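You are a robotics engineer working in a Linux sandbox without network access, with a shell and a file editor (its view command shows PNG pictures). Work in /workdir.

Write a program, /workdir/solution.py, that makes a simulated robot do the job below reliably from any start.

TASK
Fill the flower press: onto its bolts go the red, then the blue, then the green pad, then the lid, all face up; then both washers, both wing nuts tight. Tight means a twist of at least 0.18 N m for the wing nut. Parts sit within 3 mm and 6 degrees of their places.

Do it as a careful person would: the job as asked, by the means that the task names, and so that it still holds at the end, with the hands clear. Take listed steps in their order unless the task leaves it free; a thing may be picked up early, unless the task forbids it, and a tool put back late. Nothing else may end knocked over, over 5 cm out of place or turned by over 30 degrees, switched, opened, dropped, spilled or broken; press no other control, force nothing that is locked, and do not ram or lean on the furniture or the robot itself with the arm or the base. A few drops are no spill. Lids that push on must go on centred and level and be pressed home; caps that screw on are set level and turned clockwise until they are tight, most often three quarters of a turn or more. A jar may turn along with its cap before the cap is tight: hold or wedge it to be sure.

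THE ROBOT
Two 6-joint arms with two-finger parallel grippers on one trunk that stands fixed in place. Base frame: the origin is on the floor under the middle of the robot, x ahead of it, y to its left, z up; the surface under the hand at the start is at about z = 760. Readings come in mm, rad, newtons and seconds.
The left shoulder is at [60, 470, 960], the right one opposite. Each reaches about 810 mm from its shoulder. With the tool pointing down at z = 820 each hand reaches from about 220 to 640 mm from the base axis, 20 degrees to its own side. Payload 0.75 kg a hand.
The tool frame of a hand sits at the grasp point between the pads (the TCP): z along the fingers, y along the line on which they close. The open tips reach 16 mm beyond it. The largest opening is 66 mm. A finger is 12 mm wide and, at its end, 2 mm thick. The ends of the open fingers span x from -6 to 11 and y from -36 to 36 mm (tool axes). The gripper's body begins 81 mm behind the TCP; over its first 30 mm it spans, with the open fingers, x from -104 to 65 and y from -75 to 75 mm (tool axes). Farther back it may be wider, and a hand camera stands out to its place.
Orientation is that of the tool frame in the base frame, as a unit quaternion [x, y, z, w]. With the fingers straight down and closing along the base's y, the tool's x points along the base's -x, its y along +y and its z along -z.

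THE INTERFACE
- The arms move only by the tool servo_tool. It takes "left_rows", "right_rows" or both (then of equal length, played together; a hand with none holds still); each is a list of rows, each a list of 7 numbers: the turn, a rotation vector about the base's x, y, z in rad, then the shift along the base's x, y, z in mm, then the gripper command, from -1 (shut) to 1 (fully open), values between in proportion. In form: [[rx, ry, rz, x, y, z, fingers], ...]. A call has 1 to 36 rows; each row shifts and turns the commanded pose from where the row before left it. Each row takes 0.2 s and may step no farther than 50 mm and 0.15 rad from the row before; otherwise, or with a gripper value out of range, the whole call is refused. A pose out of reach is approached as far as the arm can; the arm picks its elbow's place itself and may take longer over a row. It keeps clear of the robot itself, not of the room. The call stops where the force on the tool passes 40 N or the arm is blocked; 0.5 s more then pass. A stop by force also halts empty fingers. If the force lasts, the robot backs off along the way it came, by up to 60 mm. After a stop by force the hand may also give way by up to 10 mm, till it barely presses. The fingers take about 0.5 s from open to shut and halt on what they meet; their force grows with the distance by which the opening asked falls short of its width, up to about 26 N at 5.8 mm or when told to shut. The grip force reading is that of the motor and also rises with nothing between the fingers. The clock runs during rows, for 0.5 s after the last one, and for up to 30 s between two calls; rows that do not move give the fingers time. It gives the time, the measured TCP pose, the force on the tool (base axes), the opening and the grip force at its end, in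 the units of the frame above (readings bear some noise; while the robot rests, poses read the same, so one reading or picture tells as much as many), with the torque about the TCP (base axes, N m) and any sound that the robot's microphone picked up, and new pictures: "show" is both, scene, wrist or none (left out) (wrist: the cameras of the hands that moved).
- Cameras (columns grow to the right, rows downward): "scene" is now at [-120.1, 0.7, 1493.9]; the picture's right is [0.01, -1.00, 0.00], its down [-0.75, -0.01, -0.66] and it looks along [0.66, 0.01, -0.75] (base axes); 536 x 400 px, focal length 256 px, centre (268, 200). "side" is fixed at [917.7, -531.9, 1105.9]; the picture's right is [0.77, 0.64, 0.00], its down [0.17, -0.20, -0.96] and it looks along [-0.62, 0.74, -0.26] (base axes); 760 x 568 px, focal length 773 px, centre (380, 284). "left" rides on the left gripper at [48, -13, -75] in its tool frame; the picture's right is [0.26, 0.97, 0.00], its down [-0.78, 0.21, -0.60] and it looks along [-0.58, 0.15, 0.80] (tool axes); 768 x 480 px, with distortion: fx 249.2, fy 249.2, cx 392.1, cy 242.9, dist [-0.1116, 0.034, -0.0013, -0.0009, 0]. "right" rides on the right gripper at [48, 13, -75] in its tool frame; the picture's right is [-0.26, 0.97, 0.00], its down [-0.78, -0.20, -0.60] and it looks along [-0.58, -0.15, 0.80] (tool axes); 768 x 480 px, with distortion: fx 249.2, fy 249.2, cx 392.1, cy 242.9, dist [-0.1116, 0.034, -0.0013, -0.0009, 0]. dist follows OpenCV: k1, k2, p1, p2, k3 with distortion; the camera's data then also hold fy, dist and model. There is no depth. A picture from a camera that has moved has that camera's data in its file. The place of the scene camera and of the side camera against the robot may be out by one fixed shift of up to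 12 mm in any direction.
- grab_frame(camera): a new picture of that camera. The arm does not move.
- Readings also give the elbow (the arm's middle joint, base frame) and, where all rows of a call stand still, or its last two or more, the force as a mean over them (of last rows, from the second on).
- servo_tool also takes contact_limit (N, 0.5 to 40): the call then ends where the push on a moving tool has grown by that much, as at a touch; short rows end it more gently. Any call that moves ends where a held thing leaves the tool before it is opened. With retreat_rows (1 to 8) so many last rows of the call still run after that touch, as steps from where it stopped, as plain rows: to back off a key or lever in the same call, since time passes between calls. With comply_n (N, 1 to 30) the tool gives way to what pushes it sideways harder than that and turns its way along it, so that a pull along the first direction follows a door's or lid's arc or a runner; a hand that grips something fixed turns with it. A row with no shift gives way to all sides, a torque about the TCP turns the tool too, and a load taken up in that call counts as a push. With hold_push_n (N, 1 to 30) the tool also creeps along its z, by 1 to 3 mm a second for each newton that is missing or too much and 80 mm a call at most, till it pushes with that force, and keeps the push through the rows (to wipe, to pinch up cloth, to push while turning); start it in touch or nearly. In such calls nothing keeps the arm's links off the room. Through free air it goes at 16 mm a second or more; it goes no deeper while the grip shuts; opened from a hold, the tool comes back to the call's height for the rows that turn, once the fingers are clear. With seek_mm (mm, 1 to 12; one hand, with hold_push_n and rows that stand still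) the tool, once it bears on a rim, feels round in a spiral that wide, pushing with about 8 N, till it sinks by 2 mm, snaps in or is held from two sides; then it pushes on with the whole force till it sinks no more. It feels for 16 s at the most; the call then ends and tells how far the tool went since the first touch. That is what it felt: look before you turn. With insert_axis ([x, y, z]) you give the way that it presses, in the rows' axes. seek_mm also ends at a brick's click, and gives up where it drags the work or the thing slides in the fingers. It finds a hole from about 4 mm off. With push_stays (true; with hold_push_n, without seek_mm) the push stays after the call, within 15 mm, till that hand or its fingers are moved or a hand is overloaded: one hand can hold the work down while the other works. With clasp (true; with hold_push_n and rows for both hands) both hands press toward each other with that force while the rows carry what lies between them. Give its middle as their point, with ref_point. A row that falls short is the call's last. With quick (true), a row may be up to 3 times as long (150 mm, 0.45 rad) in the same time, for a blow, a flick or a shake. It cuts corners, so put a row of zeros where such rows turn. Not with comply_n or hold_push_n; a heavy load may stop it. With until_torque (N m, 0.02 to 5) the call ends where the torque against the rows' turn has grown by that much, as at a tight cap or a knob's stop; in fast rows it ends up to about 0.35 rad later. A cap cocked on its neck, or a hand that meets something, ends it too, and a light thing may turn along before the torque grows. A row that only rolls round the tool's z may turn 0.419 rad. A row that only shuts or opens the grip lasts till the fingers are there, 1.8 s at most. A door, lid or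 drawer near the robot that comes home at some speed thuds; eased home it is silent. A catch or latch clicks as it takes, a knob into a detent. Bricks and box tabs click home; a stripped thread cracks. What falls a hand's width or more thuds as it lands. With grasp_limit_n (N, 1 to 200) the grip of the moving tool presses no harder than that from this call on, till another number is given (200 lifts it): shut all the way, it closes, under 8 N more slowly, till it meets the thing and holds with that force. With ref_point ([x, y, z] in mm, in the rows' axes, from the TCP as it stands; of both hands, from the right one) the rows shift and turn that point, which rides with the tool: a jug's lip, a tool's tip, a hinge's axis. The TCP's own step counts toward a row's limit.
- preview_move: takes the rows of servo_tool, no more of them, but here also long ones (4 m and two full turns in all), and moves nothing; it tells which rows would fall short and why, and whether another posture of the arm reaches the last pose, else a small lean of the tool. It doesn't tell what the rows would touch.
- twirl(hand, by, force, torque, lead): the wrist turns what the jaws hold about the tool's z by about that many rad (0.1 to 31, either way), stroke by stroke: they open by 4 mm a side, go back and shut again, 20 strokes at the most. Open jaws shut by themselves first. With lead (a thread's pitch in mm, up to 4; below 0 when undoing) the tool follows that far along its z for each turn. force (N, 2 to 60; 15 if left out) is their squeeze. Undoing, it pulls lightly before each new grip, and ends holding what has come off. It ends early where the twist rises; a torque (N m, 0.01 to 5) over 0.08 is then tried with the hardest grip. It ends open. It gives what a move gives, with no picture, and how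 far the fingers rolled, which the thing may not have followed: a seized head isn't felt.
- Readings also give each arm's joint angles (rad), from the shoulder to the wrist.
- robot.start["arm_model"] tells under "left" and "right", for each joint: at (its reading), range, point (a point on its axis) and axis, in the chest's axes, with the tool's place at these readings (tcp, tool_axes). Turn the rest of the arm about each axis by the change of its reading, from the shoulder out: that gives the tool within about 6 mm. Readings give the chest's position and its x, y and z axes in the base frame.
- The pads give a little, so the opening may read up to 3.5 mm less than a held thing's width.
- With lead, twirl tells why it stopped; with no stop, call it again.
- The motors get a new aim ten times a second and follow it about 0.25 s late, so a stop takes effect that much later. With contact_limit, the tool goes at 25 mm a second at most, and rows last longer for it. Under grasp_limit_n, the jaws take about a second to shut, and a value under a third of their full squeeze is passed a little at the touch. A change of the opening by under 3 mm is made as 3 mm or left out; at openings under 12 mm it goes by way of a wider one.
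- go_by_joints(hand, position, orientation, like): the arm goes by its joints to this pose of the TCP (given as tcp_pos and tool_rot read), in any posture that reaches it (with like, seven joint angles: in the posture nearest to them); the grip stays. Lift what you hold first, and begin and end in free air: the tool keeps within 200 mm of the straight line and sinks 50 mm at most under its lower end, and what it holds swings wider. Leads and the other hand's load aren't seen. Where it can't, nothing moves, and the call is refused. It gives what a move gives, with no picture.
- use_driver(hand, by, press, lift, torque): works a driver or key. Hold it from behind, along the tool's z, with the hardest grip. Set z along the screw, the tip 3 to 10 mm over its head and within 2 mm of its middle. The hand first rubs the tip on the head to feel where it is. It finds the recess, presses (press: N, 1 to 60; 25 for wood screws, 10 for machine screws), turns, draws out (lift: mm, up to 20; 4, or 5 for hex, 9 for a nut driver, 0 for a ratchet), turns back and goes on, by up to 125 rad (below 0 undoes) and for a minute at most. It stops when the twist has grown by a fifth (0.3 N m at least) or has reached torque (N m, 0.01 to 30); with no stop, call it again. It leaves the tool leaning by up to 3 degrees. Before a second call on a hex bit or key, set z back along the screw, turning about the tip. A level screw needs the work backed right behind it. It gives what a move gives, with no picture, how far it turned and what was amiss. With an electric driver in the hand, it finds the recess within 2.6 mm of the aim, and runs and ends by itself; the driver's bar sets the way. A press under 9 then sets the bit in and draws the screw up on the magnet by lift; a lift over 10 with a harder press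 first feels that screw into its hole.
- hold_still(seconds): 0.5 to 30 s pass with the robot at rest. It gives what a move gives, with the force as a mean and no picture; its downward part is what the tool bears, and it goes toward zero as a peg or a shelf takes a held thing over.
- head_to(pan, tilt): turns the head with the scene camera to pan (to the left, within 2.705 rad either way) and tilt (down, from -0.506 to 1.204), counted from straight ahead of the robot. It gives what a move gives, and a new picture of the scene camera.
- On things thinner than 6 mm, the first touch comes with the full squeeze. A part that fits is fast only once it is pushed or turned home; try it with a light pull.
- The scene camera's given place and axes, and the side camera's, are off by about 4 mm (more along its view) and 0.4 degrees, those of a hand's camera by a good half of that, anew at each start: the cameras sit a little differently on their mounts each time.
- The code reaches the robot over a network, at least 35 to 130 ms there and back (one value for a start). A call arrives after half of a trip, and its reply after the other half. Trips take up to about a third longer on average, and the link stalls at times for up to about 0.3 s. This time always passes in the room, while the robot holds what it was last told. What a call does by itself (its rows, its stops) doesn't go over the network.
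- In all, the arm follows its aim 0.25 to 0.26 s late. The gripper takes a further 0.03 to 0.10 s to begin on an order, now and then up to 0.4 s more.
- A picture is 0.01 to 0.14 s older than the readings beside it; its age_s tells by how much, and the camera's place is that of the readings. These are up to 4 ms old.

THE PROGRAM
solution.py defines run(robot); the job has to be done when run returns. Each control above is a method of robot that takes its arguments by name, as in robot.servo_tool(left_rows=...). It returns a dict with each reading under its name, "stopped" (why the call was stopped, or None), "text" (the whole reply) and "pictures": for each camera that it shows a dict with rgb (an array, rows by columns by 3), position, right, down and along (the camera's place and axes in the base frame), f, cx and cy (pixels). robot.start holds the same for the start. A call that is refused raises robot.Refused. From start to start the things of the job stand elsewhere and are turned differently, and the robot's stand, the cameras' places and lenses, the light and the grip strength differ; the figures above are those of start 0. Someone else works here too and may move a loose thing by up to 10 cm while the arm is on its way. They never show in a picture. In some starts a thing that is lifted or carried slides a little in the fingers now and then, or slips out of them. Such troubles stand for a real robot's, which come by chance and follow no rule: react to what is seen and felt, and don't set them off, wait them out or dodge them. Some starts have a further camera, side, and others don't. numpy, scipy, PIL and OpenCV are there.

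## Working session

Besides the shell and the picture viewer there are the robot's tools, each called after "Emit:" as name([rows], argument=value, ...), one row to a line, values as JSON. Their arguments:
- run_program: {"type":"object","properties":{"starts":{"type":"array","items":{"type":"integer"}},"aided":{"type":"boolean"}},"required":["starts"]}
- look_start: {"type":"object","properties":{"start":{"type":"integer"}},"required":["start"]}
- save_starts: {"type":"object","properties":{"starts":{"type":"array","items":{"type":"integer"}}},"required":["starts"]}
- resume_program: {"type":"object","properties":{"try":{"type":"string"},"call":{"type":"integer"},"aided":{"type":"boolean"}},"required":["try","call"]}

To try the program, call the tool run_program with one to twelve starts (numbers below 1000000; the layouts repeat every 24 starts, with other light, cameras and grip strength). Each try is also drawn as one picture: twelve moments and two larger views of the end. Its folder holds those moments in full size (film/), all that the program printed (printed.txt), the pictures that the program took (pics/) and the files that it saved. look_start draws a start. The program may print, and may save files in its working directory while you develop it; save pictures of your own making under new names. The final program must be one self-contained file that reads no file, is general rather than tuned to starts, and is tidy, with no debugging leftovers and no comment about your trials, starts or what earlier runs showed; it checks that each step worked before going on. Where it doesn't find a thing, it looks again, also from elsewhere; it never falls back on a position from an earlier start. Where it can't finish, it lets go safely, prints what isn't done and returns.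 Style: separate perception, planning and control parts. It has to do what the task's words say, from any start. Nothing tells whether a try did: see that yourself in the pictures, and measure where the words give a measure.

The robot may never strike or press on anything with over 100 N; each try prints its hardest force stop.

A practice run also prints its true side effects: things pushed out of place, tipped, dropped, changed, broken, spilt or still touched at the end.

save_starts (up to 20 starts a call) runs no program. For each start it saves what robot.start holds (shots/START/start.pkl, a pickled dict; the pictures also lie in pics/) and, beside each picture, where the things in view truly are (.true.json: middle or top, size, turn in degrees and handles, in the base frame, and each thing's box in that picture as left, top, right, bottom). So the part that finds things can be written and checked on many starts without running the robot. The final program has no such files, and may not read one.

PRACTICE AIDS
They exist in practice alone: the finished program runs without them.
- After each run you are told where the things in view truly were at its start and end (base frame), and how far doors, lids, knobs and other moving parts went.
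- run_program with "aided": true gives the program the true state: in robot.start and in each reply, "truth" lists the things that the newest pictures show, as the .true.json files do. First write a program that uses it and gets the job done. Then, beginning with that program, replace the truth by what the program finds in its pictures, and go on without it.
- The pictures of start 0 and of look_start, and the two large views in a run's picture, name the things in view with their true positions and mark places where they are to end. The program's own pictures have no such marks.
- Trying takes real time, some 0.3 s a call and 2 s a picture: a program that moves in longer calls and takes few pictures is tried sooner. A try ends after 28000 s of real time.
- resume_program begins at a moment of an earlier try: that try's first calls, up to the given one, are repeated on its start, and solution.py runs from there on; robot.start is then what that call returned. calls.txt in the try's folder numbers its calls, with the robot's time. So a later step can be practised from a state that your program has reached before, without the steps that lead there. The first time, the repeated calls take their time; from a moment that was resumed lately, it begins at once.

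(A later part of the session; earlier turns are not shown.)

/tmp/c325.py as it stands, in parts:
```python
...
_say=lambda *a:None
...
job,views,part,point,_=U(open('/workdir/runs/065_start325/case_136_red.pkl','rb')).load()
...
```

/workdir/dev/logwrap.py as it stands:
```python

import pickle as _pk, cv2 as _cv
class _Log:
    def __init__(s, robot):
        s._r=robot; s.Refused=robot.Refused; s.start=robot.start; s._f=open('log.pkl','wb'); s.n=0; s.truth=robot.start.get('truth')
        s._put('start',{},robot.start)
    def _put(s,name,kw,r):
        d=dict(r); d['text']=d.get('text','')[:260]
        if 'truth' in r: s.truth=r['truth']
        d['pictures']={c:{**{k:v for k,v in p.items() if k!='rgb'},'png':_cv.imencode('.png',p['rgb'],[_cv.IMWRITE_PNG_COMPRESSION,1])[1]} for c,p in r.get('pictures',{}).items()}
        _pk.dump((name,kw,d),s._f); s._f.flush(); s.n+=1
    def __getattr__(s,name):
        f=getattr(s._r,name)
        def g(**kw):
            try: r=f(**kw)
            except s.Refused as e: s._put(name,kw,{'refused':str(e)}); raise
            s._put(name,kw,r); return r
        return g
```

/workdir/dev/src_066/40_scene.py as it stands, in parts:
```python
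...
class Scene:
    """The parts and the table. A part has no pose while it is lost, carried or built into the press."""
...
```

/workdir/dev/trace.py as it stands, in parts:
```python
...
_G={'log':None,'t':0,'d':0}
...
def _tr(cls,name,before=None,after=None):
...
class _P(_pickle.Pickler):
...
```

```bash
cd /workdir && cat src/40_scene.py
```

```text
# ======================================================================================
# Perception 4: finding the parts and keeping track of them
# ======================================================================================

AREA_LOW, AREA_CELLS, AREA_CELL = np.array([190.0, -480.0]), (200, 320), 3.0
AREA = np.dstack([*np.meshgrid(*(low + AREA_CELL * np.arange(n) for low, n in zip(AREA_LOW, AREA_CELLS)), indexing="ij"),
                  np.full(AREA_CELLS, TABLE_Z)])
VIEW_PLAY = spread(0.6, 0.6, 0.004, 0.004)      # how well two views agree once the arms' errors are known

Match = namedtuple("Match", "support pose covariance")
NO_MATCH = Match(0.0, None, None)


def area_cells(points):
    index = ((points[:, :2] - AREA_LOW) / AREA_CELL).round().astype(int)
    return tuple(np.clip(index, 0, np.array(AREA_CELLS) - 1).T)


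def gaps_to(points, obstacles):
    """About how far each point is from the nearest of the (shape, pose) pairs."""
    return np.min([shape.gap(apply(invert(T), points)) for shape, T in obstacles], 0)


def convincing(view, shape, sighting, blockers, awaited=False):
    """Polished steel mirrors its surroundings, so its colour proves nothing. Nor is the colour, which glare may bleach,
    needed of a sure outline just where it was awaited."""
    by_outline = shape.colour in (None, "steel") or (awaited and sighting.support > shape.sure_support)
    return (sighting.support > shape.least_support and sighting.amount > shape.least_amount
            and (by_outline or view.colour_share(shape, sighting.pose, blockers, unseen=1) > 0.4))


class Scene:
    """The parts and the table. A part has no pose while it is lost, carried or built into the press."""

    def __init__(self, kinematics, cameras):
        self.estimator = Estimator(kinematics, cameras)
        self.press, self.lid = Part("press", Press()), Part("lid", Slab("wood"))
        self.pads = [Part(colour + " pad", Slab(colour)) for colour in ("red", "blue", "green")]
        self.washers = [Part("washer", Washer()) for _ in SIDES]
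        self.nuts = [Part("wing nut", Nut()) for _ in SIDES]
        self.rack = None
        self.bare_votes, self.table = np.zeros(AREA_CELLS), np.ones(AREA_CELLS, bool)

    def forget(self):
        for part in self.known():
            part.lose(None)
        self.rack, self.bare_votes[:], self.table[:] = None, 0, True
        self.estimator.forget_arms()

    def known(self, but=None):
        parts = self.press, self.lid, *self.pads, *self.washers, *self.nuts
        return [part for part in parts if part.pose is not None and part is not but]

    def things(self, but=None):
        return [(part.shape, part.pose) for part in self.known(but)]

    def obstacles(self, but=None):
        return self.things(but) + [(Stand(), np.eye(4))] + [(Rack(), self.rack)] * (self.rack is not None)

    def blockers(self, view, but=None):
        return self.things(but) + view.in_the_way

    # ---- The table

    def _area_plan(self, view, z, but=None):
        """Colours of the work area at the heights z, and which cells the view shows well and clear of known parts."""
        rgb, shown = view.plan(AREA_LOW, AREA_CELLS, AREA_CELL, z)
        shown &= flat_distance(AREA, view.eye) < 1.3 * (view.eye[2] - z)
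        rays = (AREA + np.multiply.outer(z - TABLE_Z, UP))[shown] - view.eye
        shown[shown] = view.sees(view.eye + rays * (1 - 6 / rays[:, 2:]), self.blockers(view, but))
        return view.balanced(rgb), shown

    def note_table(self, view):
        rgb, shown = self._area_plan(view, TABLE_Z)
        bare = (rgb.min(2) > 0.55) & (rgb.min(2) > 0.8 * rgb.max(2))
        self.bare_votes += shown * np.where(bare, 1.0, -1.5)

    def distance_to_things(self, but=None):
        return gaps_to(AREA.reshape(-1, 3) + UP * 5, self.obstacles(but)).reshape(AREA_CELLS)

    def _floor_heights(self):
        """For each cell of the area: the height of the table, or of the press or the rack on it."""
        heights, points = np.full(AREA_CELLS, TABLE_Z), AREA.reshape(-1, 3) + UP * 3
        for solid, T in ((Rack.solids[0], self.rack), (self.press.shape.stack, self.press.pose)):
            if T is not None:
                heights[gaps_to(points, [(solid, T)]).reshape(AREA_CELLS) < 0] = TABLE_Z + solid.depth[2]
        return heights

    def map_table(self, views):
        """Find the part of the table top that holds nothing but the things of the job."""
        for view in views:
            self.note_table(view)
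        plain = ndimage.binary_opening((self.bare_votes > 0) | (self.distance_to_things() < 16), iterations=2)
        regions, _ = ndimage.label(plain)
        self.table = regions == regions[area_cells(self.press.middle[None])]

    def on_table(self, points):
        return self.table[area_cells(points)]

    def surface_under(self, point):
        """Height of the surface at a point, and whether a small part there might lean on something."""
        column = np.append(point[:2], 0) + np.outer(np.arange(TABLE_Z + 0.5, TABLE_Z + BOLT_TOP), UP)
        gaps = gaps_to(column, [(shape, T) for shape, T in self.obstacles() if not shape.small])
        z = np.max(column[gaps < 0, 2] + 0.5, initial=TABLE_Z)
        return z, bool((gaps[column[:, 2] > z + 3] < np.minimum(column[column[:, 2] > z + 3, 2] - z - 1, 12)).any())

    def spot_under(self, point):
        """Where to look for what has been let go of at a point."""
        return np.append(point[:2], self.surface_under(point)[0] + 7)

    # ---- Finding a part

    def _spots(self, views, part):
        """Places whose colour or contrast suits the part, the likeliest first."""
        shape, small = part.shape, part.shape.small
        z = self._floor_heights() + 7 if small else np.full(AREA_CELLS, TABLE_Z + shape.height + 6)
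        total, count = np.zeros(AREA_CELLS), np.zeros(AREA_CELLS)
        for view in views:
            rgb, shown = self._area_plan(view, z, part)
            mass = likeness(shape.colour, rgb)
            if shape.colour == "steel":
                coarse = np.clip(rgb * 180, 0, 255).astype(np.uint8)
                around = cv2.medianBlur(coarse, 21).astype(float)
                mass *= ramp(np.abs(coarse - around).max(2) / (around.max(2) + 40), 0.04, 0.14)
            total += mass * shown
            count += shown
        mass, cells = total / (count + 0.1), shape.size / AREA_CELL
        if shape.colour == "wood":
            mass = ndimage.grey_opening(mass, 5)
        merit = near = ndimage.gaussian_filter(mass, 0.17 * cells)
        peaks = (near == ndimage.maximum_filter(near, int(0.6 * cells))) & (near > 0.1)
        if small:
            ring = (circle(16)[:, :2] * 0.75 * cells).round().astype(int)
            merit = near / (0.12 + np.sort([np.roll(near, step, (0, 1)) for step in ring], 0)[-4:].mean(0))
        merit = merit * (0.2 + ndimage.binary_erosion(ndimage.binary_fill_holes(self.table), iterations=6))
        return np.column_stack([AREA[peaks][:, :2], z[peaks]])[np.argsort(-merit[peaks])]

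    def _bolt_near(self, point):
        bolts = self.press.shape.bolts.values() if self.press.pose is not None else ()
        return next((bolt for bolt in bolts if flat_distance(apply(self.press.pose, bolt.foot), point) < 14), None)

    def _guesses(self, view, part, point, radius):
        """Poses, each with its covariance, in which the part might lie near the point."""
        shape = part.shape
        if part is self.press:
            floors, play = [TABLE_Z], 0
        elif self.rack is None:
            floors, play = [RACK_Z], 0
        elif isinstance(shape, Slab):
            floors, play = [TABLE_Z + 2, RACK_Z, RACK_Z + 12], spread(2, 6, 0.12, 0)
        elif bolt := self._bolt_near(point):
            floors, play = TABLE_Z + np.linspace(bolt.seat, BOLT_TOP - 2, 3), spread(0, 1.5, 0.03, 0)
        else:
            floors, play = [self.surface_under(point)[0]], 0
        return [(T, shape.freedom(T) + play) for z in floors for T in match_poses(
            view, shape, [shifted(T, np.append(point[:2], z)) for T in shape.rests()], radius, 3 + 3 * (part in self.nuts))]

    def _leaning_guesses(self, views, part, point, radius):
        """The same for a part that leans on something."""
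        shape = part.shape
        if isinstance(shape, Slab):
            return [(T, spread(2.5, 3, 0.08, 0.04)) for T in tumbled_poses(views, shape, point, self.on_table)]
        z, uneven = self.surface_under(point)
        if not (shape.small and uneven):
            return []
        starts = [shifted(T, np.append(point[:2], z + 1.5)) for T in shape.rests() + shape.leans()]
        return [(T, shape.freedom(T) + spread(0, 2, 0.15, 0))
                for view in views[:2] for T in match_poses(view, shape, starts, radius, 5)]

    def _views_of(self, views, part, points):
        """The views that show most of these points, the nearest first."""
        showing = [view for view in views if view.sees(points, self.blockers(view, part)).mean() > 0.45
                   and np.linalg.norm(points.mean(0) - view.eye) < 380]
        return sorted(showing, key=lambda view: np.linalg.norm(points.mean(0) - view.eye) / view.sees(points).mean() ** 2)

    def _match(self, views, part, T, covariance):
        """Fit one pose to several views."""
        supports = []
        for view in views:
            blockers = self.blockers(view, part)
            sighting = best_sighting(view, part.shape, [T], covariance + VIEW_PLAY, blockers)
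            if convincing(view, part.shape, sighting, blockers):
                rows, values = sighting.equations()
                S = rows @ (covariance + VIEW_PLAY) @ rows.T + np.eye(6)
                gain = np.linalg.solve(S, rows @ covariance).T
                T = nudged(T, gain @ (values + rows @ step_between(T, view.pose @ sighting.in_camera)))
                covariance = covariance - gain @ S @ gain.T
                supports.append(sighting.support)
            elif not supports:
                break
            else:
                supports.append(min(sighting.support, 0.8 * part.shape.least_support))
        return Match(sum(supports) / (len(views) + 0.2), T, covariance)

    def _is_another(self, part, point):
        """Does a known part of the same colour lie at this point?"""
        return any(other.shape.colour == part.shape.colour and flat_distance(other.middle, point) < min(0.6 * part.shape.size, 35)
                   for other in self.known(part))

    def _has_room(self, part, T):
        """Could the part be at T, given the other things?"""
        core = apply(T, part.shape.face * [1, 1, 0] + UP * part.shape.height / 2)
        return (not self._is_another(part, apply(T, part.shape.middle)) and core[:, 2].min() > TABLE_Z - 6
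                and np.median(gaps_to(core, self.obstacles(part))) > 0)

    def _face_checked(self, views, slab, T):
        """The pose T or, if the print shows that the other side is the top, the one turned over."""
        votes = []
        for candidate in (T, slab.shape.turned_over(T)):
            shares = [view.print_share(slab.shape, candidate, self.blockers(view, slab)) for view in views]
            votes.append((max((share for share in shares if share is not None), default=slab.shape.least_print), candidate))
        return max(votes, key=lambda vote: vote[0])[1]

    def _best_match(self, views, part, point, radius, belief=()):
        """Look for the part near a point, also starting from the (pose, covariance) pairs in `belief`."""
        shape, is_slab = part.shape, isinstance(part.shape, Slab)
        views = self._views_of(views, part, point + circle(12) * min(0.5 * shape.size, 50))[:4]

        def better(best, views, guesses):
            matches = (self._match(views, part, *guess) for guess in guesses)
            return max([best] + [match for match in matches if self._has_room(part, match.pose)], key=lambda match: match.support)

        best = better(NO_MATCH, views, belief)
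        orders = [views[first:] + views[:first] for first in range(len(views))]
        for tries, order in enumerate(orders):
            if best.support < shape.sure_support - 0.04 * tries:
                best = better(best, order, self._guesses(order[0], part, point, radius))
        if best.support < shape.sure_support - 0.06:
            guesses = self._leaning_guesses(views, part, point, radius)
            for order in orders:
                best = better(best, order, guesses)
        return best._replace(pose=self._face_checked(views, part, best.pose)) if is_slab and best.support else best

    def _accept(self, part, match, enough):
        if match.support > enough:
            self.estimator.put(part, match.pose, match.covariance + spread(0.8, 0, 0, 0.004))
        part.sure = match.support > enough
        return part.sure

    def identify(self, views, part, point):
        """Look for the part near a point in close views. If they show only a doubtful match, returns where that is."""
        shape, belief = part.shape, []
        if part.pose is not None:
            belief = [(part.pose, self.estimator.cov[part.slot, part.slot] + shape.freedom(part.pose))]
        part.lose(point)
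        match = self._best_match(views, part, point, 10 + 0.4 * shape.size, belief)
        doubtful = not self._accept(part, match, shape.fair_support) and match.support > 0.9 * shape.least_support
        return apply(match.pose, shape.middle) if doubtful else None

    def search(self, views, part):
        """Look for the part all over the views. Unless it is found beyond doubt, returns the likeliest spots."""
        spots = []
        for spot in [spot for spot in self._spots(views, part) if not self._is_another(part, spot)][:5]:
            match = self._best_match(views, part, spot, 0.45 * part.shape.size)
            if self._accept(part, match, part.shape.sure_support):
                return []
            if match.support > part.shape.least_support + 0.04:
                spots.append((match.support, apply(match.pose, part.shape.middle)))
            else:
                spots.append((0, spot))
        return [spot for _, spot in sorted(spots, key=lambda entry: -entry[0])]

    # ---- Tracking in the newest view

    def _follow(self, view, part, shape, play):
        blockers = self.blockers(view, part)
        if view.expected_edges(shape, part.pose, blockers).weight.sum() < shape.least_amount:
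            return None
        doubt = self.estimator.doubt(part.pose[:3, 3], part) + spread(play, play / 2, play / 200, play / 100)
        guesses, sideways = [part.pose], np.sqrt(doubt[0, 0] + doubt[1, 1])
        vague = sideways > 2.5 and shape.colour
        if vague:
            turns = np.arange(-4, 5) * 5 / max(shape.size, 60)
            guesses += match_poses(view, shape, [nudged(part.pose, np.eye(6)[5] * a) for a in turns], 4 * sideways, 2)
        sighting = best_sighting(view, shape, guesses, doubt, blockers)
        if vague and sighting.support < shape.sure_support - 0.04:
            return None
        return sighting if convincing(view, shape, sighting, blockers, awaited=not vague) else None

    def track(self, view, part):
        """Refine the part's pose; False if the view doesn't show it there."""
        sighting = self._follow(view, part, part.shape, 1.0)
        layered = part is self.press and part.shape.height > BASE_HEIGHT
        return bool(sighting) and self.estimator.absorb(part, sighting, 0.8 if layered else 0.08)

    def track_bolt(self, view, bolt):
        """From afar, or where its edges are faint, a bolt's glints pass for edges."""
        sighting = self._follow(view, self.press, bolt, 0.5)
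        distance = np.linalg.norm(apply(self.press.pose, bolt.tip) - view.eye)
        return bool(sighting) and self.estimator.absorb(
            self.press, sighting, 0.15 + max(ramp(distance, 130, 180), ramp(sighting.support, 0.6, 0.48)))

    def held_pose(self, view, shape, expected):
        """The pose of a held part in the tool's frame, or None, and whether it has slid from the expected one."""
        own = View(view.raw, view.camera, None, None)
        own.pose, own.clear = view.camera.mount, view.clear
        firm = best_sighting(own, shape, [expected], np.diag([0.8, 0.25, 0.6, 0.02, 0.03, 0.03]) ** 2)
        if firm.support < shape.least_support + 0.2:
            pitch = 8 / shape.size
            starts = [nudged(expected, np.array([x, 0, z, 0, angle, 0]))
                      for x, z, angle in itertools.product((-4, 0, 4), (0, 3), (-2 * pitch, -pitch, 0, pitch, 2 * pitch))]
            loose = best_sighting(own, shape, starts, np.diag([3, 0.4, 2, 0.06, pitch, 0.06]) ** 2)
            if loose.support > max(firm.support + 0.12, 0.8 * shape.least_support):
                return loose.pose, True
        return (firm.pose if firm.support > 0.8 * shape.least_support else None), False

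    # ---- The first look around, while the arms' errors are still unknown

    def _discover(self, view, part):
        shape, blockers = part.shape, self.blockers(view, part)
        for spot in self._spots([view], part)[:2]:
            for T, freedom in self._guesses(view, part, spot, 80):
                if view.colour_share(shape, T, blockers, unseen=0) < 0.4 or view.sees(apply(T, shape.face), blockers).mean() < 0.7:
                    continue
                sighting = best_sighting(view, shape, [T], self.estimator.doubt(T[:3, 3]) + freedom, blockers)
                if sighting.support > 0.58 and sighting.support_of("hole", "bolt") > 0.5:
                    found = level_pose(*sighting.pose[:2, 3], T[2, 3], yaw_of(sighting.pose))
                    self.estimator.put(part, found, spread(50, 0.2, 0.002, 0.3))
                    if self.estimator.absorb(part, sighting):
                        return
                    part.pose = None

    def study(self, view):
        """Learn the arm's errors from the pads and the press in a view. Until the rack is placed, add new ones."""
        self.estimator.begin(view)
        marks = *self.pads, self.press
        known = [part for part in marks if part.pose is not None and np.linalg.norm(part.middle - view.eye) < 330]
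        amounts = {part: view.expected_edges(part.shape, part.pose).weight.sum() for part in known}
        view.agreements = [self.track(view, part) for part in sorted(known, key=amounts.get, reverse=True) if amounts[part] > 90]
        for part in marks:
            if part.pose is None and self.rack is None:
                self._discover(view, part)
        return view

    def _pads_on(self, rack):
        return [pad for pad in self.pads if pad.pose is not None and flat_distance(apply(rack, Rack.places), pad.middle).min() < 8
                and abs(wrap(yaw_of(pad.pose) - yaw_of(rack), np.pi)) < 3 * DEG]

    def _place_rack(self, views):
        """Under as many pads as can be; where that leaves a choice, its edges decide."""
        options = [level_pose(*apply(pad.pose, -place)[:2], TABLE_Z, yaw_of(pad.pose))
                   for pad in self.pads if pad.pose is not None for place in Rack.places]
        most = max(len(self._pads_on(T)) for T in options)
        self.rack = max((T for T in options if len(self._pads_on(T)) == most), key=lambda T: sum(
            sighting.support * sighting.amount
            for sighting in (Sighting(view, Rack(), T, T, spread(2, 0.5, 0.004, 0.01), self.blockers(view)) for view in views)))

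    def restudy(self, views):
        """Go over the views afresh, now that the arms' errors are about known, with the press and the pads on the rack
        as marks of known height. Returns whether the views of each arm mostly agree."""
        for view in views:
            self.estimator.begin(view)
        self._place_rack(views[::3])
        self.estimator.doubt_arms()
        for side in SIDES:
            self.estimator.absorb_fingers([view for view in views if view.side == side])
        marks = *self._pads_on(self.rack), self.press
        for part in self.known():
            if part in marks:
                z = TABLE_Z if part is self.press else RACK_Z
                self.estimator.put(part, level_pose(*part.pose[:2, 3], z, yaw_of(part.pose)), spread(20, 0.15, 0.002, 0.1))
                part.sure = True
            else:
                part.lose(part.middle)
        for view in views:
            self.study(view)
        self.estimator.anchor(self.press)
        for view in views:
            self.estimator.begin(view)
        self._place_rack(views[::3])
        return all(np.mean([False] + [agrees for view in views if view.side == side for agrees in view.agreements]) > 0.55
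                   for side in SIDES)
```

```bash
cd /workdir && cat src/70_job.py; cat runs/067_start232/printed.txt; cat dev/mm.py dev/last.py dev/build.sh; cat dev/trace.py
```

```text
# ======================================================================================
# The job
# ======================================================================================

class Job:
    """Each step first looks how things stand, so it can be taken up again after a setback."""

    def __init__(self, robot):
        self.hands = Hands(robot)
        self.scene, self.planner, self.arms = self.hands.scene, self.hands.planner, self.hands.arms
        self.press, self.bolts = self.scene.press, self.scene.press.shape.bolts
        self.home, self.surveys = None, itertools.count()

    def steps(self):
        scene = self.scene
        yield "find the parts", self.survey
        for slab in (*scene.pads, scene.lid):
            yield "put the %s on" % slab.name, functools.partial(self.stack, slab)
        yield "find both washers", functools.partial(self.share_out, scene.washers)
        for side in SIDES:
            yield "put the %s washer on" % side, functools.partial(self.fit_washer, side)
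        yield "find both wing nuts", functools.partial(self.share_out, scene.nuts)
        yield "stand the wing nuts up", functools.partial(self.stand_nuts, SIDES)
        for side in reversed(SIDES):
            yield "tighten the %s wing nut" % side, functools.partial(self.fasten, side)
        yield "slide the press back to its place", self.slide_home

    def survey(self):
        self.hands.survey(next(self.surveys))

    def share_out(self, parts):
        """Sort two like parts by side."""
        for part in parts:
            if part.pose is None:
                self.hands.locate(part)
        parts.sort(key=lambda part: -part.middle[1])

    def _note_home(self):
        if self.home is None:
            self.home = self.press.pose

    def _make_room(self, part, plan):
        """Slide the press out of the way of a move that `plan` can't find so far."""
        self.hands.locate(self.press)
        self._note_home()
        move = self.planner.make_room(plan)
        part.sure = self.press.sure = False
        if not move:
            raise Setback("no hand can get at the %s" % part.name)
        self.hands.slide_press(move)

    # ---- Pads, lid and washers

    def _sits_at(self, part, seat, play):
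        """Does the part lie level at this point of the press, give or take so many mm and degrees?"""
        T = invert(self.press.pose) @ part.pose
        in_line = part.shape.small or abs(wrap(yaw_of(T), np.pi)) < play * DEG
        return np.linalg.norm(T[:3, 3] - seat) < play and tilt_of(T) < 5 * DEG and in_line

    def _is_seated(self, part, seat):
        """A part that lies anywhere near its seat can only do so with the bolts through its holes."""
        self.hands.locate(part)
        if self.press.pose is None or not self._sits_at(part, seat, 7):
            self.hands.locate(self.press)
        return self._sits_at(part, seat, 7)

    def _fit(self, move, bolts, catch):
        hands, arm = self.hands, move.arm
        seat = invert(self.press.pose) @ move.goal
        hands.pick(move)
        hands.slip_on(arm, seat, bolts, catch)
        move.part.sure = self.scene.track(hands.look(arm), move.part)
        if not (move.part.sure and self._sits_at(move.part, seat[:3, 3], 3)):
            move.part.sure = self.press.sure = False

    def _fill(self, part, seat, turns, grips_for, bolts, catch, relay):
        """Get the part to its seat on the press; `relay` plans a move that brings it nearer first."""
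        def direct():
            goals = turned_goals(self.press.pose @ pose(seat), turns)
            return tilt_of(part.pose) < 35 * DEG and self.planner.choose(self.arms.values(), part, grips_for, goals)

        for attempt in range(6):
            if self._is_seated(part, seat):
                part.lose(None)
                return
            move = direct()
            detour = (not move or move.cost > 4 + 3 * attempt) and relay()
            if detour and (not move or detour.cost + 2 < move.cost):
                self.hands.carry(detour)
            elif move:
                self._fit(move, bolts, catch)
            else:
                self._make_room(part, lambda: direct() or relay())
        raise Setback("the %s doesn't sit in its place" % part.name)

    def stack(self, slab):
        self._fill(slab, UP * self.press.shape.height, 2, stacking_grips, self.bolts.values(), 1.6,
                   lambda: self.planner.relay_slab(slab))
        self.press.shape.add_slab(slab.shape)

    def fit_washer(self, side):
        washer, bolt = self.scene.washers[SIDES.index(side)], self.bolts[side]
        user = min(self.arms.values(), key=lambda arm: flat_distance(apply(self.press.pose, bolt.foot), arm.kin.shoulder))
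        self._fill(washer, bolt.foot + UP * bolt.seat, 24, upright_grips, [bolt], 0.55,
                   lambda: self.planner.relay(washer, user))
        bolt.add_washer()

    # ---- Wing nuts

    def _nut_for(self, side):
        return self.scene.nuts[SIDES.index(side)]

    def _hub_move(self, side):
        nut = self._nut_for(side)
        return self.planner.choose([self.arms[side]], nut, hub_grips, [Goal(nut.pose, 0)])

    def _stands_ready(self, side):
        """Is the nut upright, where its hand can take it from straight above, and out of the press's way?"""
        nut = self._nut_for(side)
        self.hands.locate(nut)
        return tilt_of(nut.pose) < 10 * DEG and self.planner.waiting_room(nut.middle, self.arms[side]) > 26 and self._hub_move(side)

    def stand_nuts(self, sides):
        def relay():
            return next(filter(None, (self.planner.relay(self._nut_for(side), self.arms[side]) for side in sides)), None)

        for _ in range(9):
            sides = [side for side in sides if not self._stands_ready(side)]
            if not sides:
                return
            move = relay()
            if move:
                self.hands.carry(move)
            else:
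                self._make_room(self._nut_for(sides[0]), relay)
        raise Setback("a wing nut won't stand")

    def _hold_press_for(self, worker, bolt):
        """The other hand slides the press into the worker's reach and holds it there."""
        planner, holder = self.planner, self.planner.other(worker)
        self._note_home()
        move = planner.choose([holder], self.press, functools.partial(press_grips, bolt=bolt),
                              planner.press_goals(worker, bolt, self.home))
        if not move:
            raise Setback("the press is out of the %s hand's reach" % holder.side)
        self.hands.hold_press(move)

    def fasten(self, side):
        hands, arm, bolt, nut = self.hands, self.arms[side], self.bolts[side], self._nut_for(side)
        hands.locate(self.press)
        hands.locate(nut)
        on_press = invert(self.press.pose) @ nut.pose
        if flat_distance(on_press[:3, 3], bolt.foot) < 4 and tilt_of(on_press) < 15 * DEG:
            self._hold_press_for(arm, bolt)
            height = np.clip(on_press[2, 3], bolt.seat, BOLT_TOP - NUT_SINKS)
            hands.return_to_nut(arm, nut, self.press.pose @ level_pose(*bolt.foot[:2], height, yaw_of(on_press)))
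        else:
            self.stand_nuts([side])
            self._hold_press_for(arm, bolt)
            move = self._hub_move(side)
            if not move:
                raise Setback("the hand can't get at the wing nut")
            hands.pick(move)
            hands.start_nut(arm, bolt)
        if not any(hands.turn_nut(arm, nut, TABLE_Z + bolt.seat) for _ in range(22)):
            raise Setback("the wing nut doesn't get tight")
        nut.lose(None)
        bolt.add_nut()
        hands.free_hands()

    def _press_is_at(self, T):
        step = step_between(self.press.pose, T)
        return np.linalg.norm(step[:2]) < 12 and abs(step[5]) < 8 * DEG

    def slide_home(self):
        for _ in range(3):
            self.hands.locate(self.press)
            move = not self._press_is_at(self.home) and self.planner.way_home(self.home)
            if not move or self._press_is_at(move.goal):
                break
            self.hands.slide_press(move)
        if flat_distance(self.press.pose[:3, 3], self.home[:3, 3]) > 35:
            raise Setback("the press can't be slid back")


def persist(robot, hands, name, step):
    """Try a step a few times, with the hands freed after each setback."""
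    for _ in range(10):
        try:
            step()
            return True
        except (Setback, robot.Refused, np.linalg.LinAlgError) as setback:
            print("Setback in '%s': %s" % (name, setback))
            hands.recover()
    return False


def run(robot):
    job = Job(robot)
    steps = list(job.steps())
    while steps and persist(robot, job.hands, *steps[0]):
        steps.pop(0)
    for arm in job.arms.values():
        with contextlib.suppress(Setback):
            job.hands.park(arm)
    print("Not done: " + "; ".join(name for name, _ in steps) if steps else "The press is filled and both wing nuts are tight.")
Setback in 'stand the wing nuts up': the wing nut is no longer where it was
Setback in 'stand the wing nuts up': the wing nut is not in sight
Setback in 'stand the wing nuts up': the wing nut is not in sight
Setback in 'stand the wing nuts up': the wing nut is not in sight
Setback in 'stand the wing nuts up': the wing nut is not in sight
Setback in 'stand the wing nuts up': the wing nut is not in sight
Setback in 'stand the wing nuts up': the wing nut is not in sight
Setback in 'stand the wing nuts up': the wing nut is not in sight
Setback in 'stand the wing nuts up': the wing nut is not in sight
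Setback in 'stand the wing nuts up': the wing nut is not in sight
Not done: stand the wing nuts up; tighten the right wing nut; tighten the left wing nut; slide the press back to its place
"mm.py RUNDIR from to [step]: montage of whole wrist pictures"
import sys,glob,cv2,numpy as np,re,json
a,b=int(sys.argv[2]),int(sys.argv[3]); ims=[]
fs=sorted(glob.glob('runs/%s/pics/*.png'%sys.argv[1]),key=lambda f:int(re.search(r'/(\d+)_[a-z]+\.png',f)[1]))
fs=[f for f in fs if a<=int(re.search(r'/(\d+)_[a-z]+\.png',f)[1])<=b][::int(sys.argv[4]) if len(sys.argv)>4 else 1]
for f in fs:
    j=json.load(open(f[:-3]+'json'))
    im=cv2.resize(cv2.imread(f)[20:380,150:630],(360,270),interpolation=cv2.INTER_AREA); cv2.putText(im,f.split('/')[-1][:-7]+' %.0f %.0f %.0f'%tuple(j['position']),(5,18),0,.55,(0,0,255),2); ims.append(im)
while len(ims)%5: ims.append(ims[0]*0)
cv2.imwrite('viz/a.png',np.vstack([np.hstack(ims[i:i+5]) for i in range(0,len(ims),5)]))
import sys,glob,cv2,numpy as np,re
ims=[]
for r in sorted(glob.glob('runs/%s_start*'%sys.argv[1])):
    fs=sorted(glob.glob(r+'/pics/*.png'),key=lambda f:int(re.search(r'/(\d+)_[a-z]+\.png',f)[1]))
    im=cv2.imread(fs[-1])[0:400,120:660].copy(); cv2.putText(im,r[-3:],(5,25),0,.9,(0,0,255),2); ims.append(cv2.resize(im,(450,333),interpolation=cv2.INTER_AREA))
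while len(ims)%4: ims.append(ims[0]*0)
cv2.imwrite('viz/a.png',np.vstack([np.hstack(ims[i:i+4]) for i in range(0,len(ims),4)]))
#!/bin/bash
cd /workdir; cat src/*.py > solution.py
if [ "$1" != clean ]; then cat dev/logwrap.py dev/trace.py $1 >> solution.py; fi
python3 -m pyflakes solution.py 2>/dev/null; python3 -c "import solution" && wc solution.py; rm -rf __pycache__

import time as _time
np.set_printoptions(precision=2,suppress=True,linewidth=200)
_G={'log':None,'t':0,'d':0}
def _ps(T):
    return 'None' if T is None else '(%.1f %.1f %.1f y%.1f t%.1f)'%(*T[:3,3],yaw_of(T)/DEG,tilt_of(T)/DEG)
def _say(*a): print('%4d %5.0f %s'%(_G['log'].n-1,_G['t'],' '*_G['d'])+' '.join(str(x) for x in a),flush=True,file=_G.get('f'))
def _tr(cls,name,before=None,after=None):
    f=getattr(cls,name)
    def g(s,*a,**k):
        if before: _say(name,before(s,*a,**k)); _G['d']+=1
        try: r=f(s,*a,**k)
        finally: _G['d']-=bool(before)
        if after:
            m=after(s,r,*a,**k)
            if m: _say(name,'->',m)
        return r
    setattr(cls,name,g)
_ln=lambda T:round(-np.arcsin(T[2,0]*.99999)/DEG)
def _rd(s,r,reply): _G['t']=reply.get('clock',0)
_tr(Lookout,'_read',None,_rd)
_tr(Lookout,'survey',lambda s,v:v,lambda s,r,v:'\n'+'\n'.join('      %s %s %s'%(p.name,_ps(p.pose),p.sure) for p in s.scene.known())+'\n'+'\n'.join('      %s %s'%(a.kin.offsets/DEG,a.kin.stand) for a in s.arms.values()))
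_tr(Lookout,'inspect',lambda s,p,pt:'%s %s'%(p.name,pt))
_tr(Lookout,'_close_views',None,lambda s,r,p,pt,low:low and 'LOW %d'%len(r))
_tr(Scene,'_accept',None,lambda s,r,p,m,e:'%s %s %.2f %s'%(p.name,r,m.support,_ps(m.pose)))
_tr(Scene,'_follow',None,lambda s,r,v,p,sh,pl:s.bare_votes.any() and '%s %s %s'%(p.name,type(sh).__name__,r and '%.2f n%.0f d%s'%(r.support,r.amount,step_between(p.pose,r.pose)*[1,1,1,57,57,57])))
_tr(Estimator,'absorb',None,lambda s,r,p,*a:not r and _G['t']>150 and p.name+' REJECTED')
_tr(Scene,'held_pose',None,lambda s,r,v,sh,e:'None' if r[0] is None else '%s %s'%(step_between(e,r[0])*[1,1,1,57,57,57],r[1]))
_tr(Hands,'pick',lambda s,m:'%s %s %s %s c%.1f lean %d/%d goal %s'%(m.arm.side,m.part.name,_ps(m.part.pose),getattr(m.grips_for,'__name__','press'),m.cost,_ln(m.grip.tool),_ln(m.goal@invert(m.part.pose)@m.grip.tool),_ps(m.goal)))
_tr(Hands,'_lower_around',None,lambda s,r,a,g:'miss %s'%(a.miss(g.tool,FINGERTIP)*[1,1,1,57,57,57]))
_tr(Arm,'shut_on',None,lambda s,r,w:'%s %.1f'%(r,s.opening))
_tr(Hands,'_touch_down',None,lambda s,r,a,t,*k:'landing %s miss %s'%(r*[1,1,74],a.miss(t,a.load.hold[:3,3])*[1,1,1,57,57,57]))
_tr(Hands,'_depths_on',None,lambda s,r,*a:'%s'%r)
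_tr(Hands,'_sinks_on',None,lambda s,r,*a:'%s'%r)
_tr(HoleSearch,'best',None,lambda s,r:r.any() and '%s'%(r*[1,1,74]))
_tr(Arm,'reset_aim',None,lambda s,r:'%s %s'%(s.side,s.adrift))
_tr(View,'print_share',None,lambda s,r,sl,T,b:r is not None and '%s %.2f'%(sl.colour,r))
_tr(Hands,'let_go',lambda s,a,*k:_ps(a.tool@a.load.hold))
_tr(Hands,'_turn',None,lambda s,r,a,t,hub,*k:'%s wrist %.0f tq %.2f twist %.2f open %.1f z %.1f hub %.1f'%(r,a.wrist/DEG,a.torque[2],a.twist,a.opening,(a.tool@a.load.hold)[2,3],hub[2]))
_tr(Hands,'hold_press',None,lambda s,r,*a:_ps(s.scene.press.pose))
_print=print
def print(*a,**k):
    _print(*a,**k)
    if 'file' not in k and 'f' in _G: _say('!!',*a)
_persist=persist
def persist(robot,hands,name,step):
    _say('==',name,'cpu %.0f'%_time.process_time()); return _persist(robot,hands,name,step)
_run=run
def run(robot):
    _G['log']=robot if type(robot).__name__=='Playback' else _Log(robot)
    if _G['log'] is not robot: _G['f']=open('trace.txt','w')
    _run(_G['log']); _say('end cpu %.0f'%_time.process_time())
import pickle as _pickle
class _P(_pickle.Pickler):
    def persistent_id(s,o):
        if isinstance(o,type) and o.__module__==Job.__module__ and globals().get(o.__name__) is o: return o.__name__
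        return 'x' if type(o).__name__ in('_Log','Playback','method','count') else None
_ji0=Job.__init__
def _ji1(s,r): _G['job']=s; _G['cases']=0; _ji0(s,r)
Job.__init__=_ji1
_id0=Scene.identify
def _id1(s,views,part,point):
    if 'f' in _G and _G['cases']<22 and _G['log'].n>75:
        _G['cases']+=1
        try: _P(open('case_%d_%s.pkl'%(_G['log'].n-1,part.name[:3]),'wb')).dump((_G['job'],views,part,point,None))
        except Exception as e: _say('pickle',repr(e))
    return _id0(s,views,part,point)
Scene.identify=_id1
```

```bash
cd /workdir && python3 dev/mm.py 067_start232 420 500 && ls runs/067_start232/pics | awk -F_ '$1>=420 && $1<=520' | tr '\n' ' '; cat runs/067_start232/pics/452_*.json 2>/dev/null | head -30; sed -n 1,3p runs/067_start232/calls.txt; sed -n 415,470p runs/067_start232/calls.txt | cut -c1-200
```

```text
423_left.json 423_left.png 427_left.json 427_left.png 430_left.json 430_left.png 436_left.json 436_left.png 439_left.json 439_left.png 442_left.json 442_left.png 446_left.json 446_left.png 449_left.json 449_left.png 452_left.json 452_left.png 455_left.json 455_left.png 458_left.json 458_left.png 461_left.json 461_left.png 464_left.json 464_left.png 467_left.json 467_left.png 471_left.json 471_left.png 476_right.json 476_right.png 479_right.json 479_right.png 482_right.json 482_right.png 485_right.json 485_right.png 488_right.json 488_right.png 491_right.json 491_right.png 496_left.json 496_left.png 499_left.json 499_left.png 502_left.json 502_left.png 506_right.json 506_right.png 509_right.json 509_right.png 512_right.json 512_right.png 516_right.json 516_right.png 519_right.json 519_right.png {"position": [214.7, 250.4, 952.9], "right": [-0.6699, 0.7422, 0.0225], "down": [0.6128, 0.5355, 0.5811], "along": [0.4192, 0.4031, -0.8135], "f": 249.2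, "cx": 392.1, "cy": 242.9, "fy": 249.2, "dist": [-0.1116, 0.034, -0.0013, -0.0009, 0], "model": "radial", "age_s": 0.096}1 0.8 s go_by_joints
2 5.8 s servo_tool
3 6.5 s go_by_joints
415 806.4 s grab_frame
416 809.8 s servo_tool
417 810.8 s hold_still
418 810.9 s grab_frame
419 814.3 s servo_tool
420 815.3 s hold_still
421 815.4 s grab_frame
422 818.8 s servo_tool
423 819.8 s hold_still
424 819.9 s grab_frame
425 825.3 s servo_tool
426 830.8 s servo_tool
427 832.5 s servo_tool
428 833.6 s hold_still
429 833.6 s grab_frame
430 837.7 s servo_tool
431 838.7 s hold_still
432 838.8 s grab_frame
433 842.1 s servo_tool
434 843.1 s hold_still
435 843.2 s grab_frame
436 846.6 s servo_tool
437 847.6 s hold_still
438 847.7 s grab_frame
439 850.5 s servo_tool
440 851.5 s hold_still
441 851.6 s grab_frame
442 854.8 s servo_tool
443 855.8 s hold_still
444 855.9 s grab_frame
445 882.1 s servo_tool
446 886.1 s servo_tool
447 887.2 s hold_still
448 887.2 s grab_frame
449 891.5 s servo_tool
450 892.5 s hold_still
451 892.6 s grab_frame
452 896.8 s servo_tool
453 897.8 s hold_still
454 897.9 s grab_frame
455 906.2 s servo_tool
456 912.0 s servo_tool
457 913.0 s hold_still
458 913.1 s grab_frame
459 917.3 s servo_tool
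460 918.4 s hold_still
461 918.4 s grab_frame
462 922.7 s servo_tool
463 923.8 s hold_still
464 923.8 s grab_frame
465 931.6 s servo_tool
466 932.6 s hold_still
467 932.7 s grab_frame
468 936.9 s servo_tool
469 938.0 s hold_still
470 938.0 s grab_frame
```

View /workdir/viz/a.png

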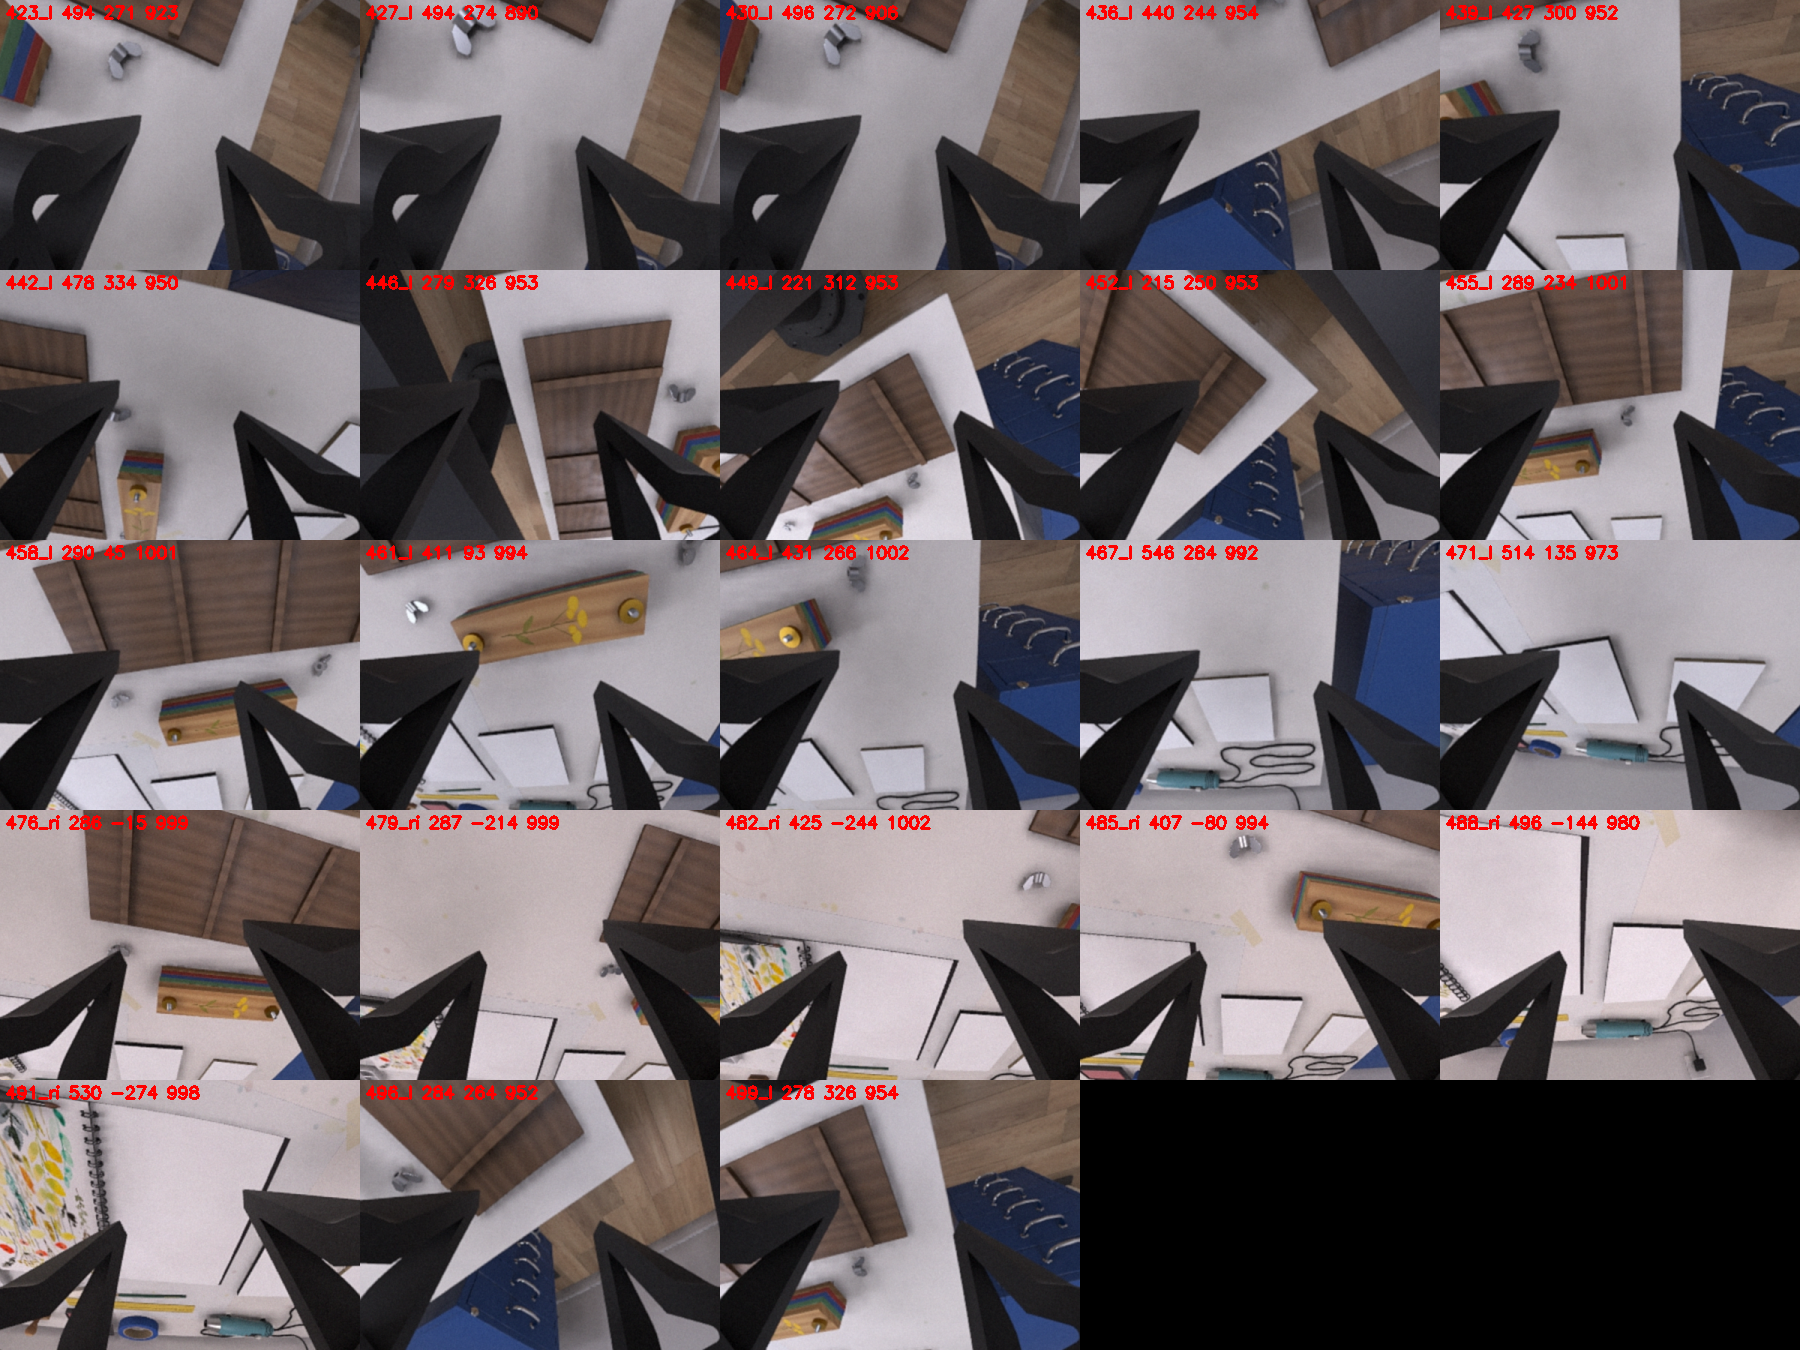

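```bash
cd /workdir && cat >> dev/trace.py <<'EOF'
_se0=Scene.search
def _se1(s,views,part):
    if 'f' in _G and _G.setdefault('searches',0)<4 and _G['log'].n>130:
        _G['searches']+=1
        try: _P(open('search_%d_%s.pkl'%(_G['log'].n-1,part.name[:3]),'wb')).dump((_G['job'],views,part,None,None))
        except Exception as e: _say('pickle',repr(e))
    return _se0(s,views,part)
Scene.search=_se1
_tr(Scene,'_spots',None,lambda s,r,v,p:s.rack is not None and '%s %s'%(p.name,r[:8,:2].round().tolist()))
EOF
cp -r src dev/src_067; dev/build.sh; cat /tmp/c325.py; cat dev/play.py
```

```text
  2997  17680 151320 solution.py
import sys,pickle; sys.path.insert(0,'/workdir/dev')
import os; os.chdir('/tmp')
exec(open('/workdir/solution.py').read())
_say=lambda *a:None
class U(pickle.Unpickler):
    def persistent_load(s,i): return globals().get(i)
    def find_class(s,m,n):
        return globals()[n] if n in globals() and m not in sys.modules else super().find_class(m,n)
job,views,part,point,_=U(open('/workdir/runs/065_start325/case_136_red.pkl','rb')).load()
sc=job.scene; pl=job.planner
sc.identify(views,part,point); _print(_ps(part.pose),part.sure,_ps(sc.press.pose))
sc.identify(views,sc.press,sc.press.middle); _print('press',_ps(sc.press.pose),sc.press.sure)
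sc.identify(views,part,point); _print(_ps(part.pose),part.sure)
goals=turned_goals(sc.press.pose@pose(UP*sc.press.shape.height),2)
for m in (pl.choose(job.arms.values(),part,stacking_grips,goals),pl.relay_slab(part)):
    _print(m and (m.arm.side,m.grips_for.__name__,m.cost,_ps(m.goal),_ln(m.grip.tool)))
m=pl.make_room(lambda:pl.relay_slab(part)); _print(m and (m.arm.side,m.cost,_ps(m.goal)))
"exec this with RUN set: loads the run's own solution; play(upto) replays it"
import sys,time; sys.path.insert(0,'/workdir/dev')
from rl import *
import os; os.chdir('/tmp')
exec(compile(open(f'/workdir/runs/{RUN}/solution.py').read(),f'/workdir/runs/{RUN}/solution.py','exec'))
_s=open('/workdir/dev/core.py').read(); exec(_s[_s.index('def draw'):_s.index('def calibrated')]); exec(_s[_s.index('TN='):_s.index('def toest')])
class Stop(BaseException): pass
class Playback:
    class Refused(Exception): pass
    def __init__(s,upto):
        s.L=load(RUN+'/',False); s.start=s.L[0][2]; s.n=1; s.upto=upto; s.truth=None
        for p in s.start['pictures'].values(): dec(p)
    def __getattr__(s,name):
        def g(**kw):
            if s.n>min(s.upto,len(s.L)-1): raise Stop
            n,k,d=s.L[s.n]; assert n==name,(s.n,n,name); s.n+=1
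            if 'refused' in d: raise s.Refused(d['refused'])
            if d.get('truth'): s.truth=d['truth']
            return {**d,'pictures':{c:dec(dict(p)) for c,p in d['pictures'].items()}}
        return g
_ji=Job.__init__
def _j(s,r):
    global job; job=s; _ji(s,r)
Job.__init__=_j
def play(upto=1e9,quiet=True):
    global PB,_say
    if quiet: _say=lambda *a:None
    PB=Playback(upto)
    try: run(PB)
    except Stop: pass
```

Emit:
run_program(starts=[232])

```text
start 232: the program ran to its end; ended at 1632 s after 856 calls; force stops 0; side effects: none; picture: runs/068_start232/film.png
truly, at the start (base frame, mm): flower press base middle [465.0, 73.0, 794.0], turned -86.0 degrees; poppy pad middle [280.0, -14.0, 777.0], turned -91.0 degrees; cornflower pad middle [363.0, 198.0, 777.0], turned -91.0 degrees; blotter pad middle [285.0, 200.0, 777.0], turned -91.0 degrees; flower press lid middle [345.0, -84.0, 778.0], turned 91.0 degrees; thick washer middle [449.0, 213.0, 763.0], turned 32.0 degrees; thick washer middle [469.0, -173.0, 763.0], turned -88.0 degrees; wing nut middle [475.0, 279.0, 766.0], turned 97.0 degrees; wing nut middle [428.0, -80.0, 766.0], turned 110.0 degrees; drying board middle [321.0, 92.0, 766.0], turned -91.0 degrees
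truly, at the end (base frame, mm): flower press base middle [464.0, 74.0, 794.0], turned -86.0 degrees; poppy pad middle [464.0, 74.0, 778.0], turned -86.0 degrees; cornflower pad middle [465.0, 73.0, 787.0], turned 94.0 degrees; blotter pad middle [464.0, 74.0, 796.0], turned 94.0 degrees; flower press lid middle [465.0, 74.0, 807.0], turned 94.0 degrees; thick washer middle [458.0, 148.0, 816.0], turned 28.0 degrees; thick washer middle [470.0, 0.0, 816.0], turned -96.0 degrees; wing nut middle [459.0, 148.0, 829.0], turned -38.0 degrees; wing nut middle [470.0, 0.0, 829.0], turned -135.0 degrees; round brush middle [564.0, -475.0, 775.0], turned 90.0 degrees; drying board middle [321.0, 92.0, 766.0], turned -91.0 degrees
truly, parts that move: sketchbook cover turns from 0 (shut) to 180 (open) degrees: 180 at the start, 180 to 180 on the way, 180 at the end; painted page turns from 0 (shut) to 180 (open) degrees: -0 at the start, -0 to -0 on the way, -0 at the end
Setback in 'put the right washer on': stopped in row 6 (right hand): the held thing left the tool; the commanded pose is now the measured one
The press is filled and both wing nuts are tight.
```

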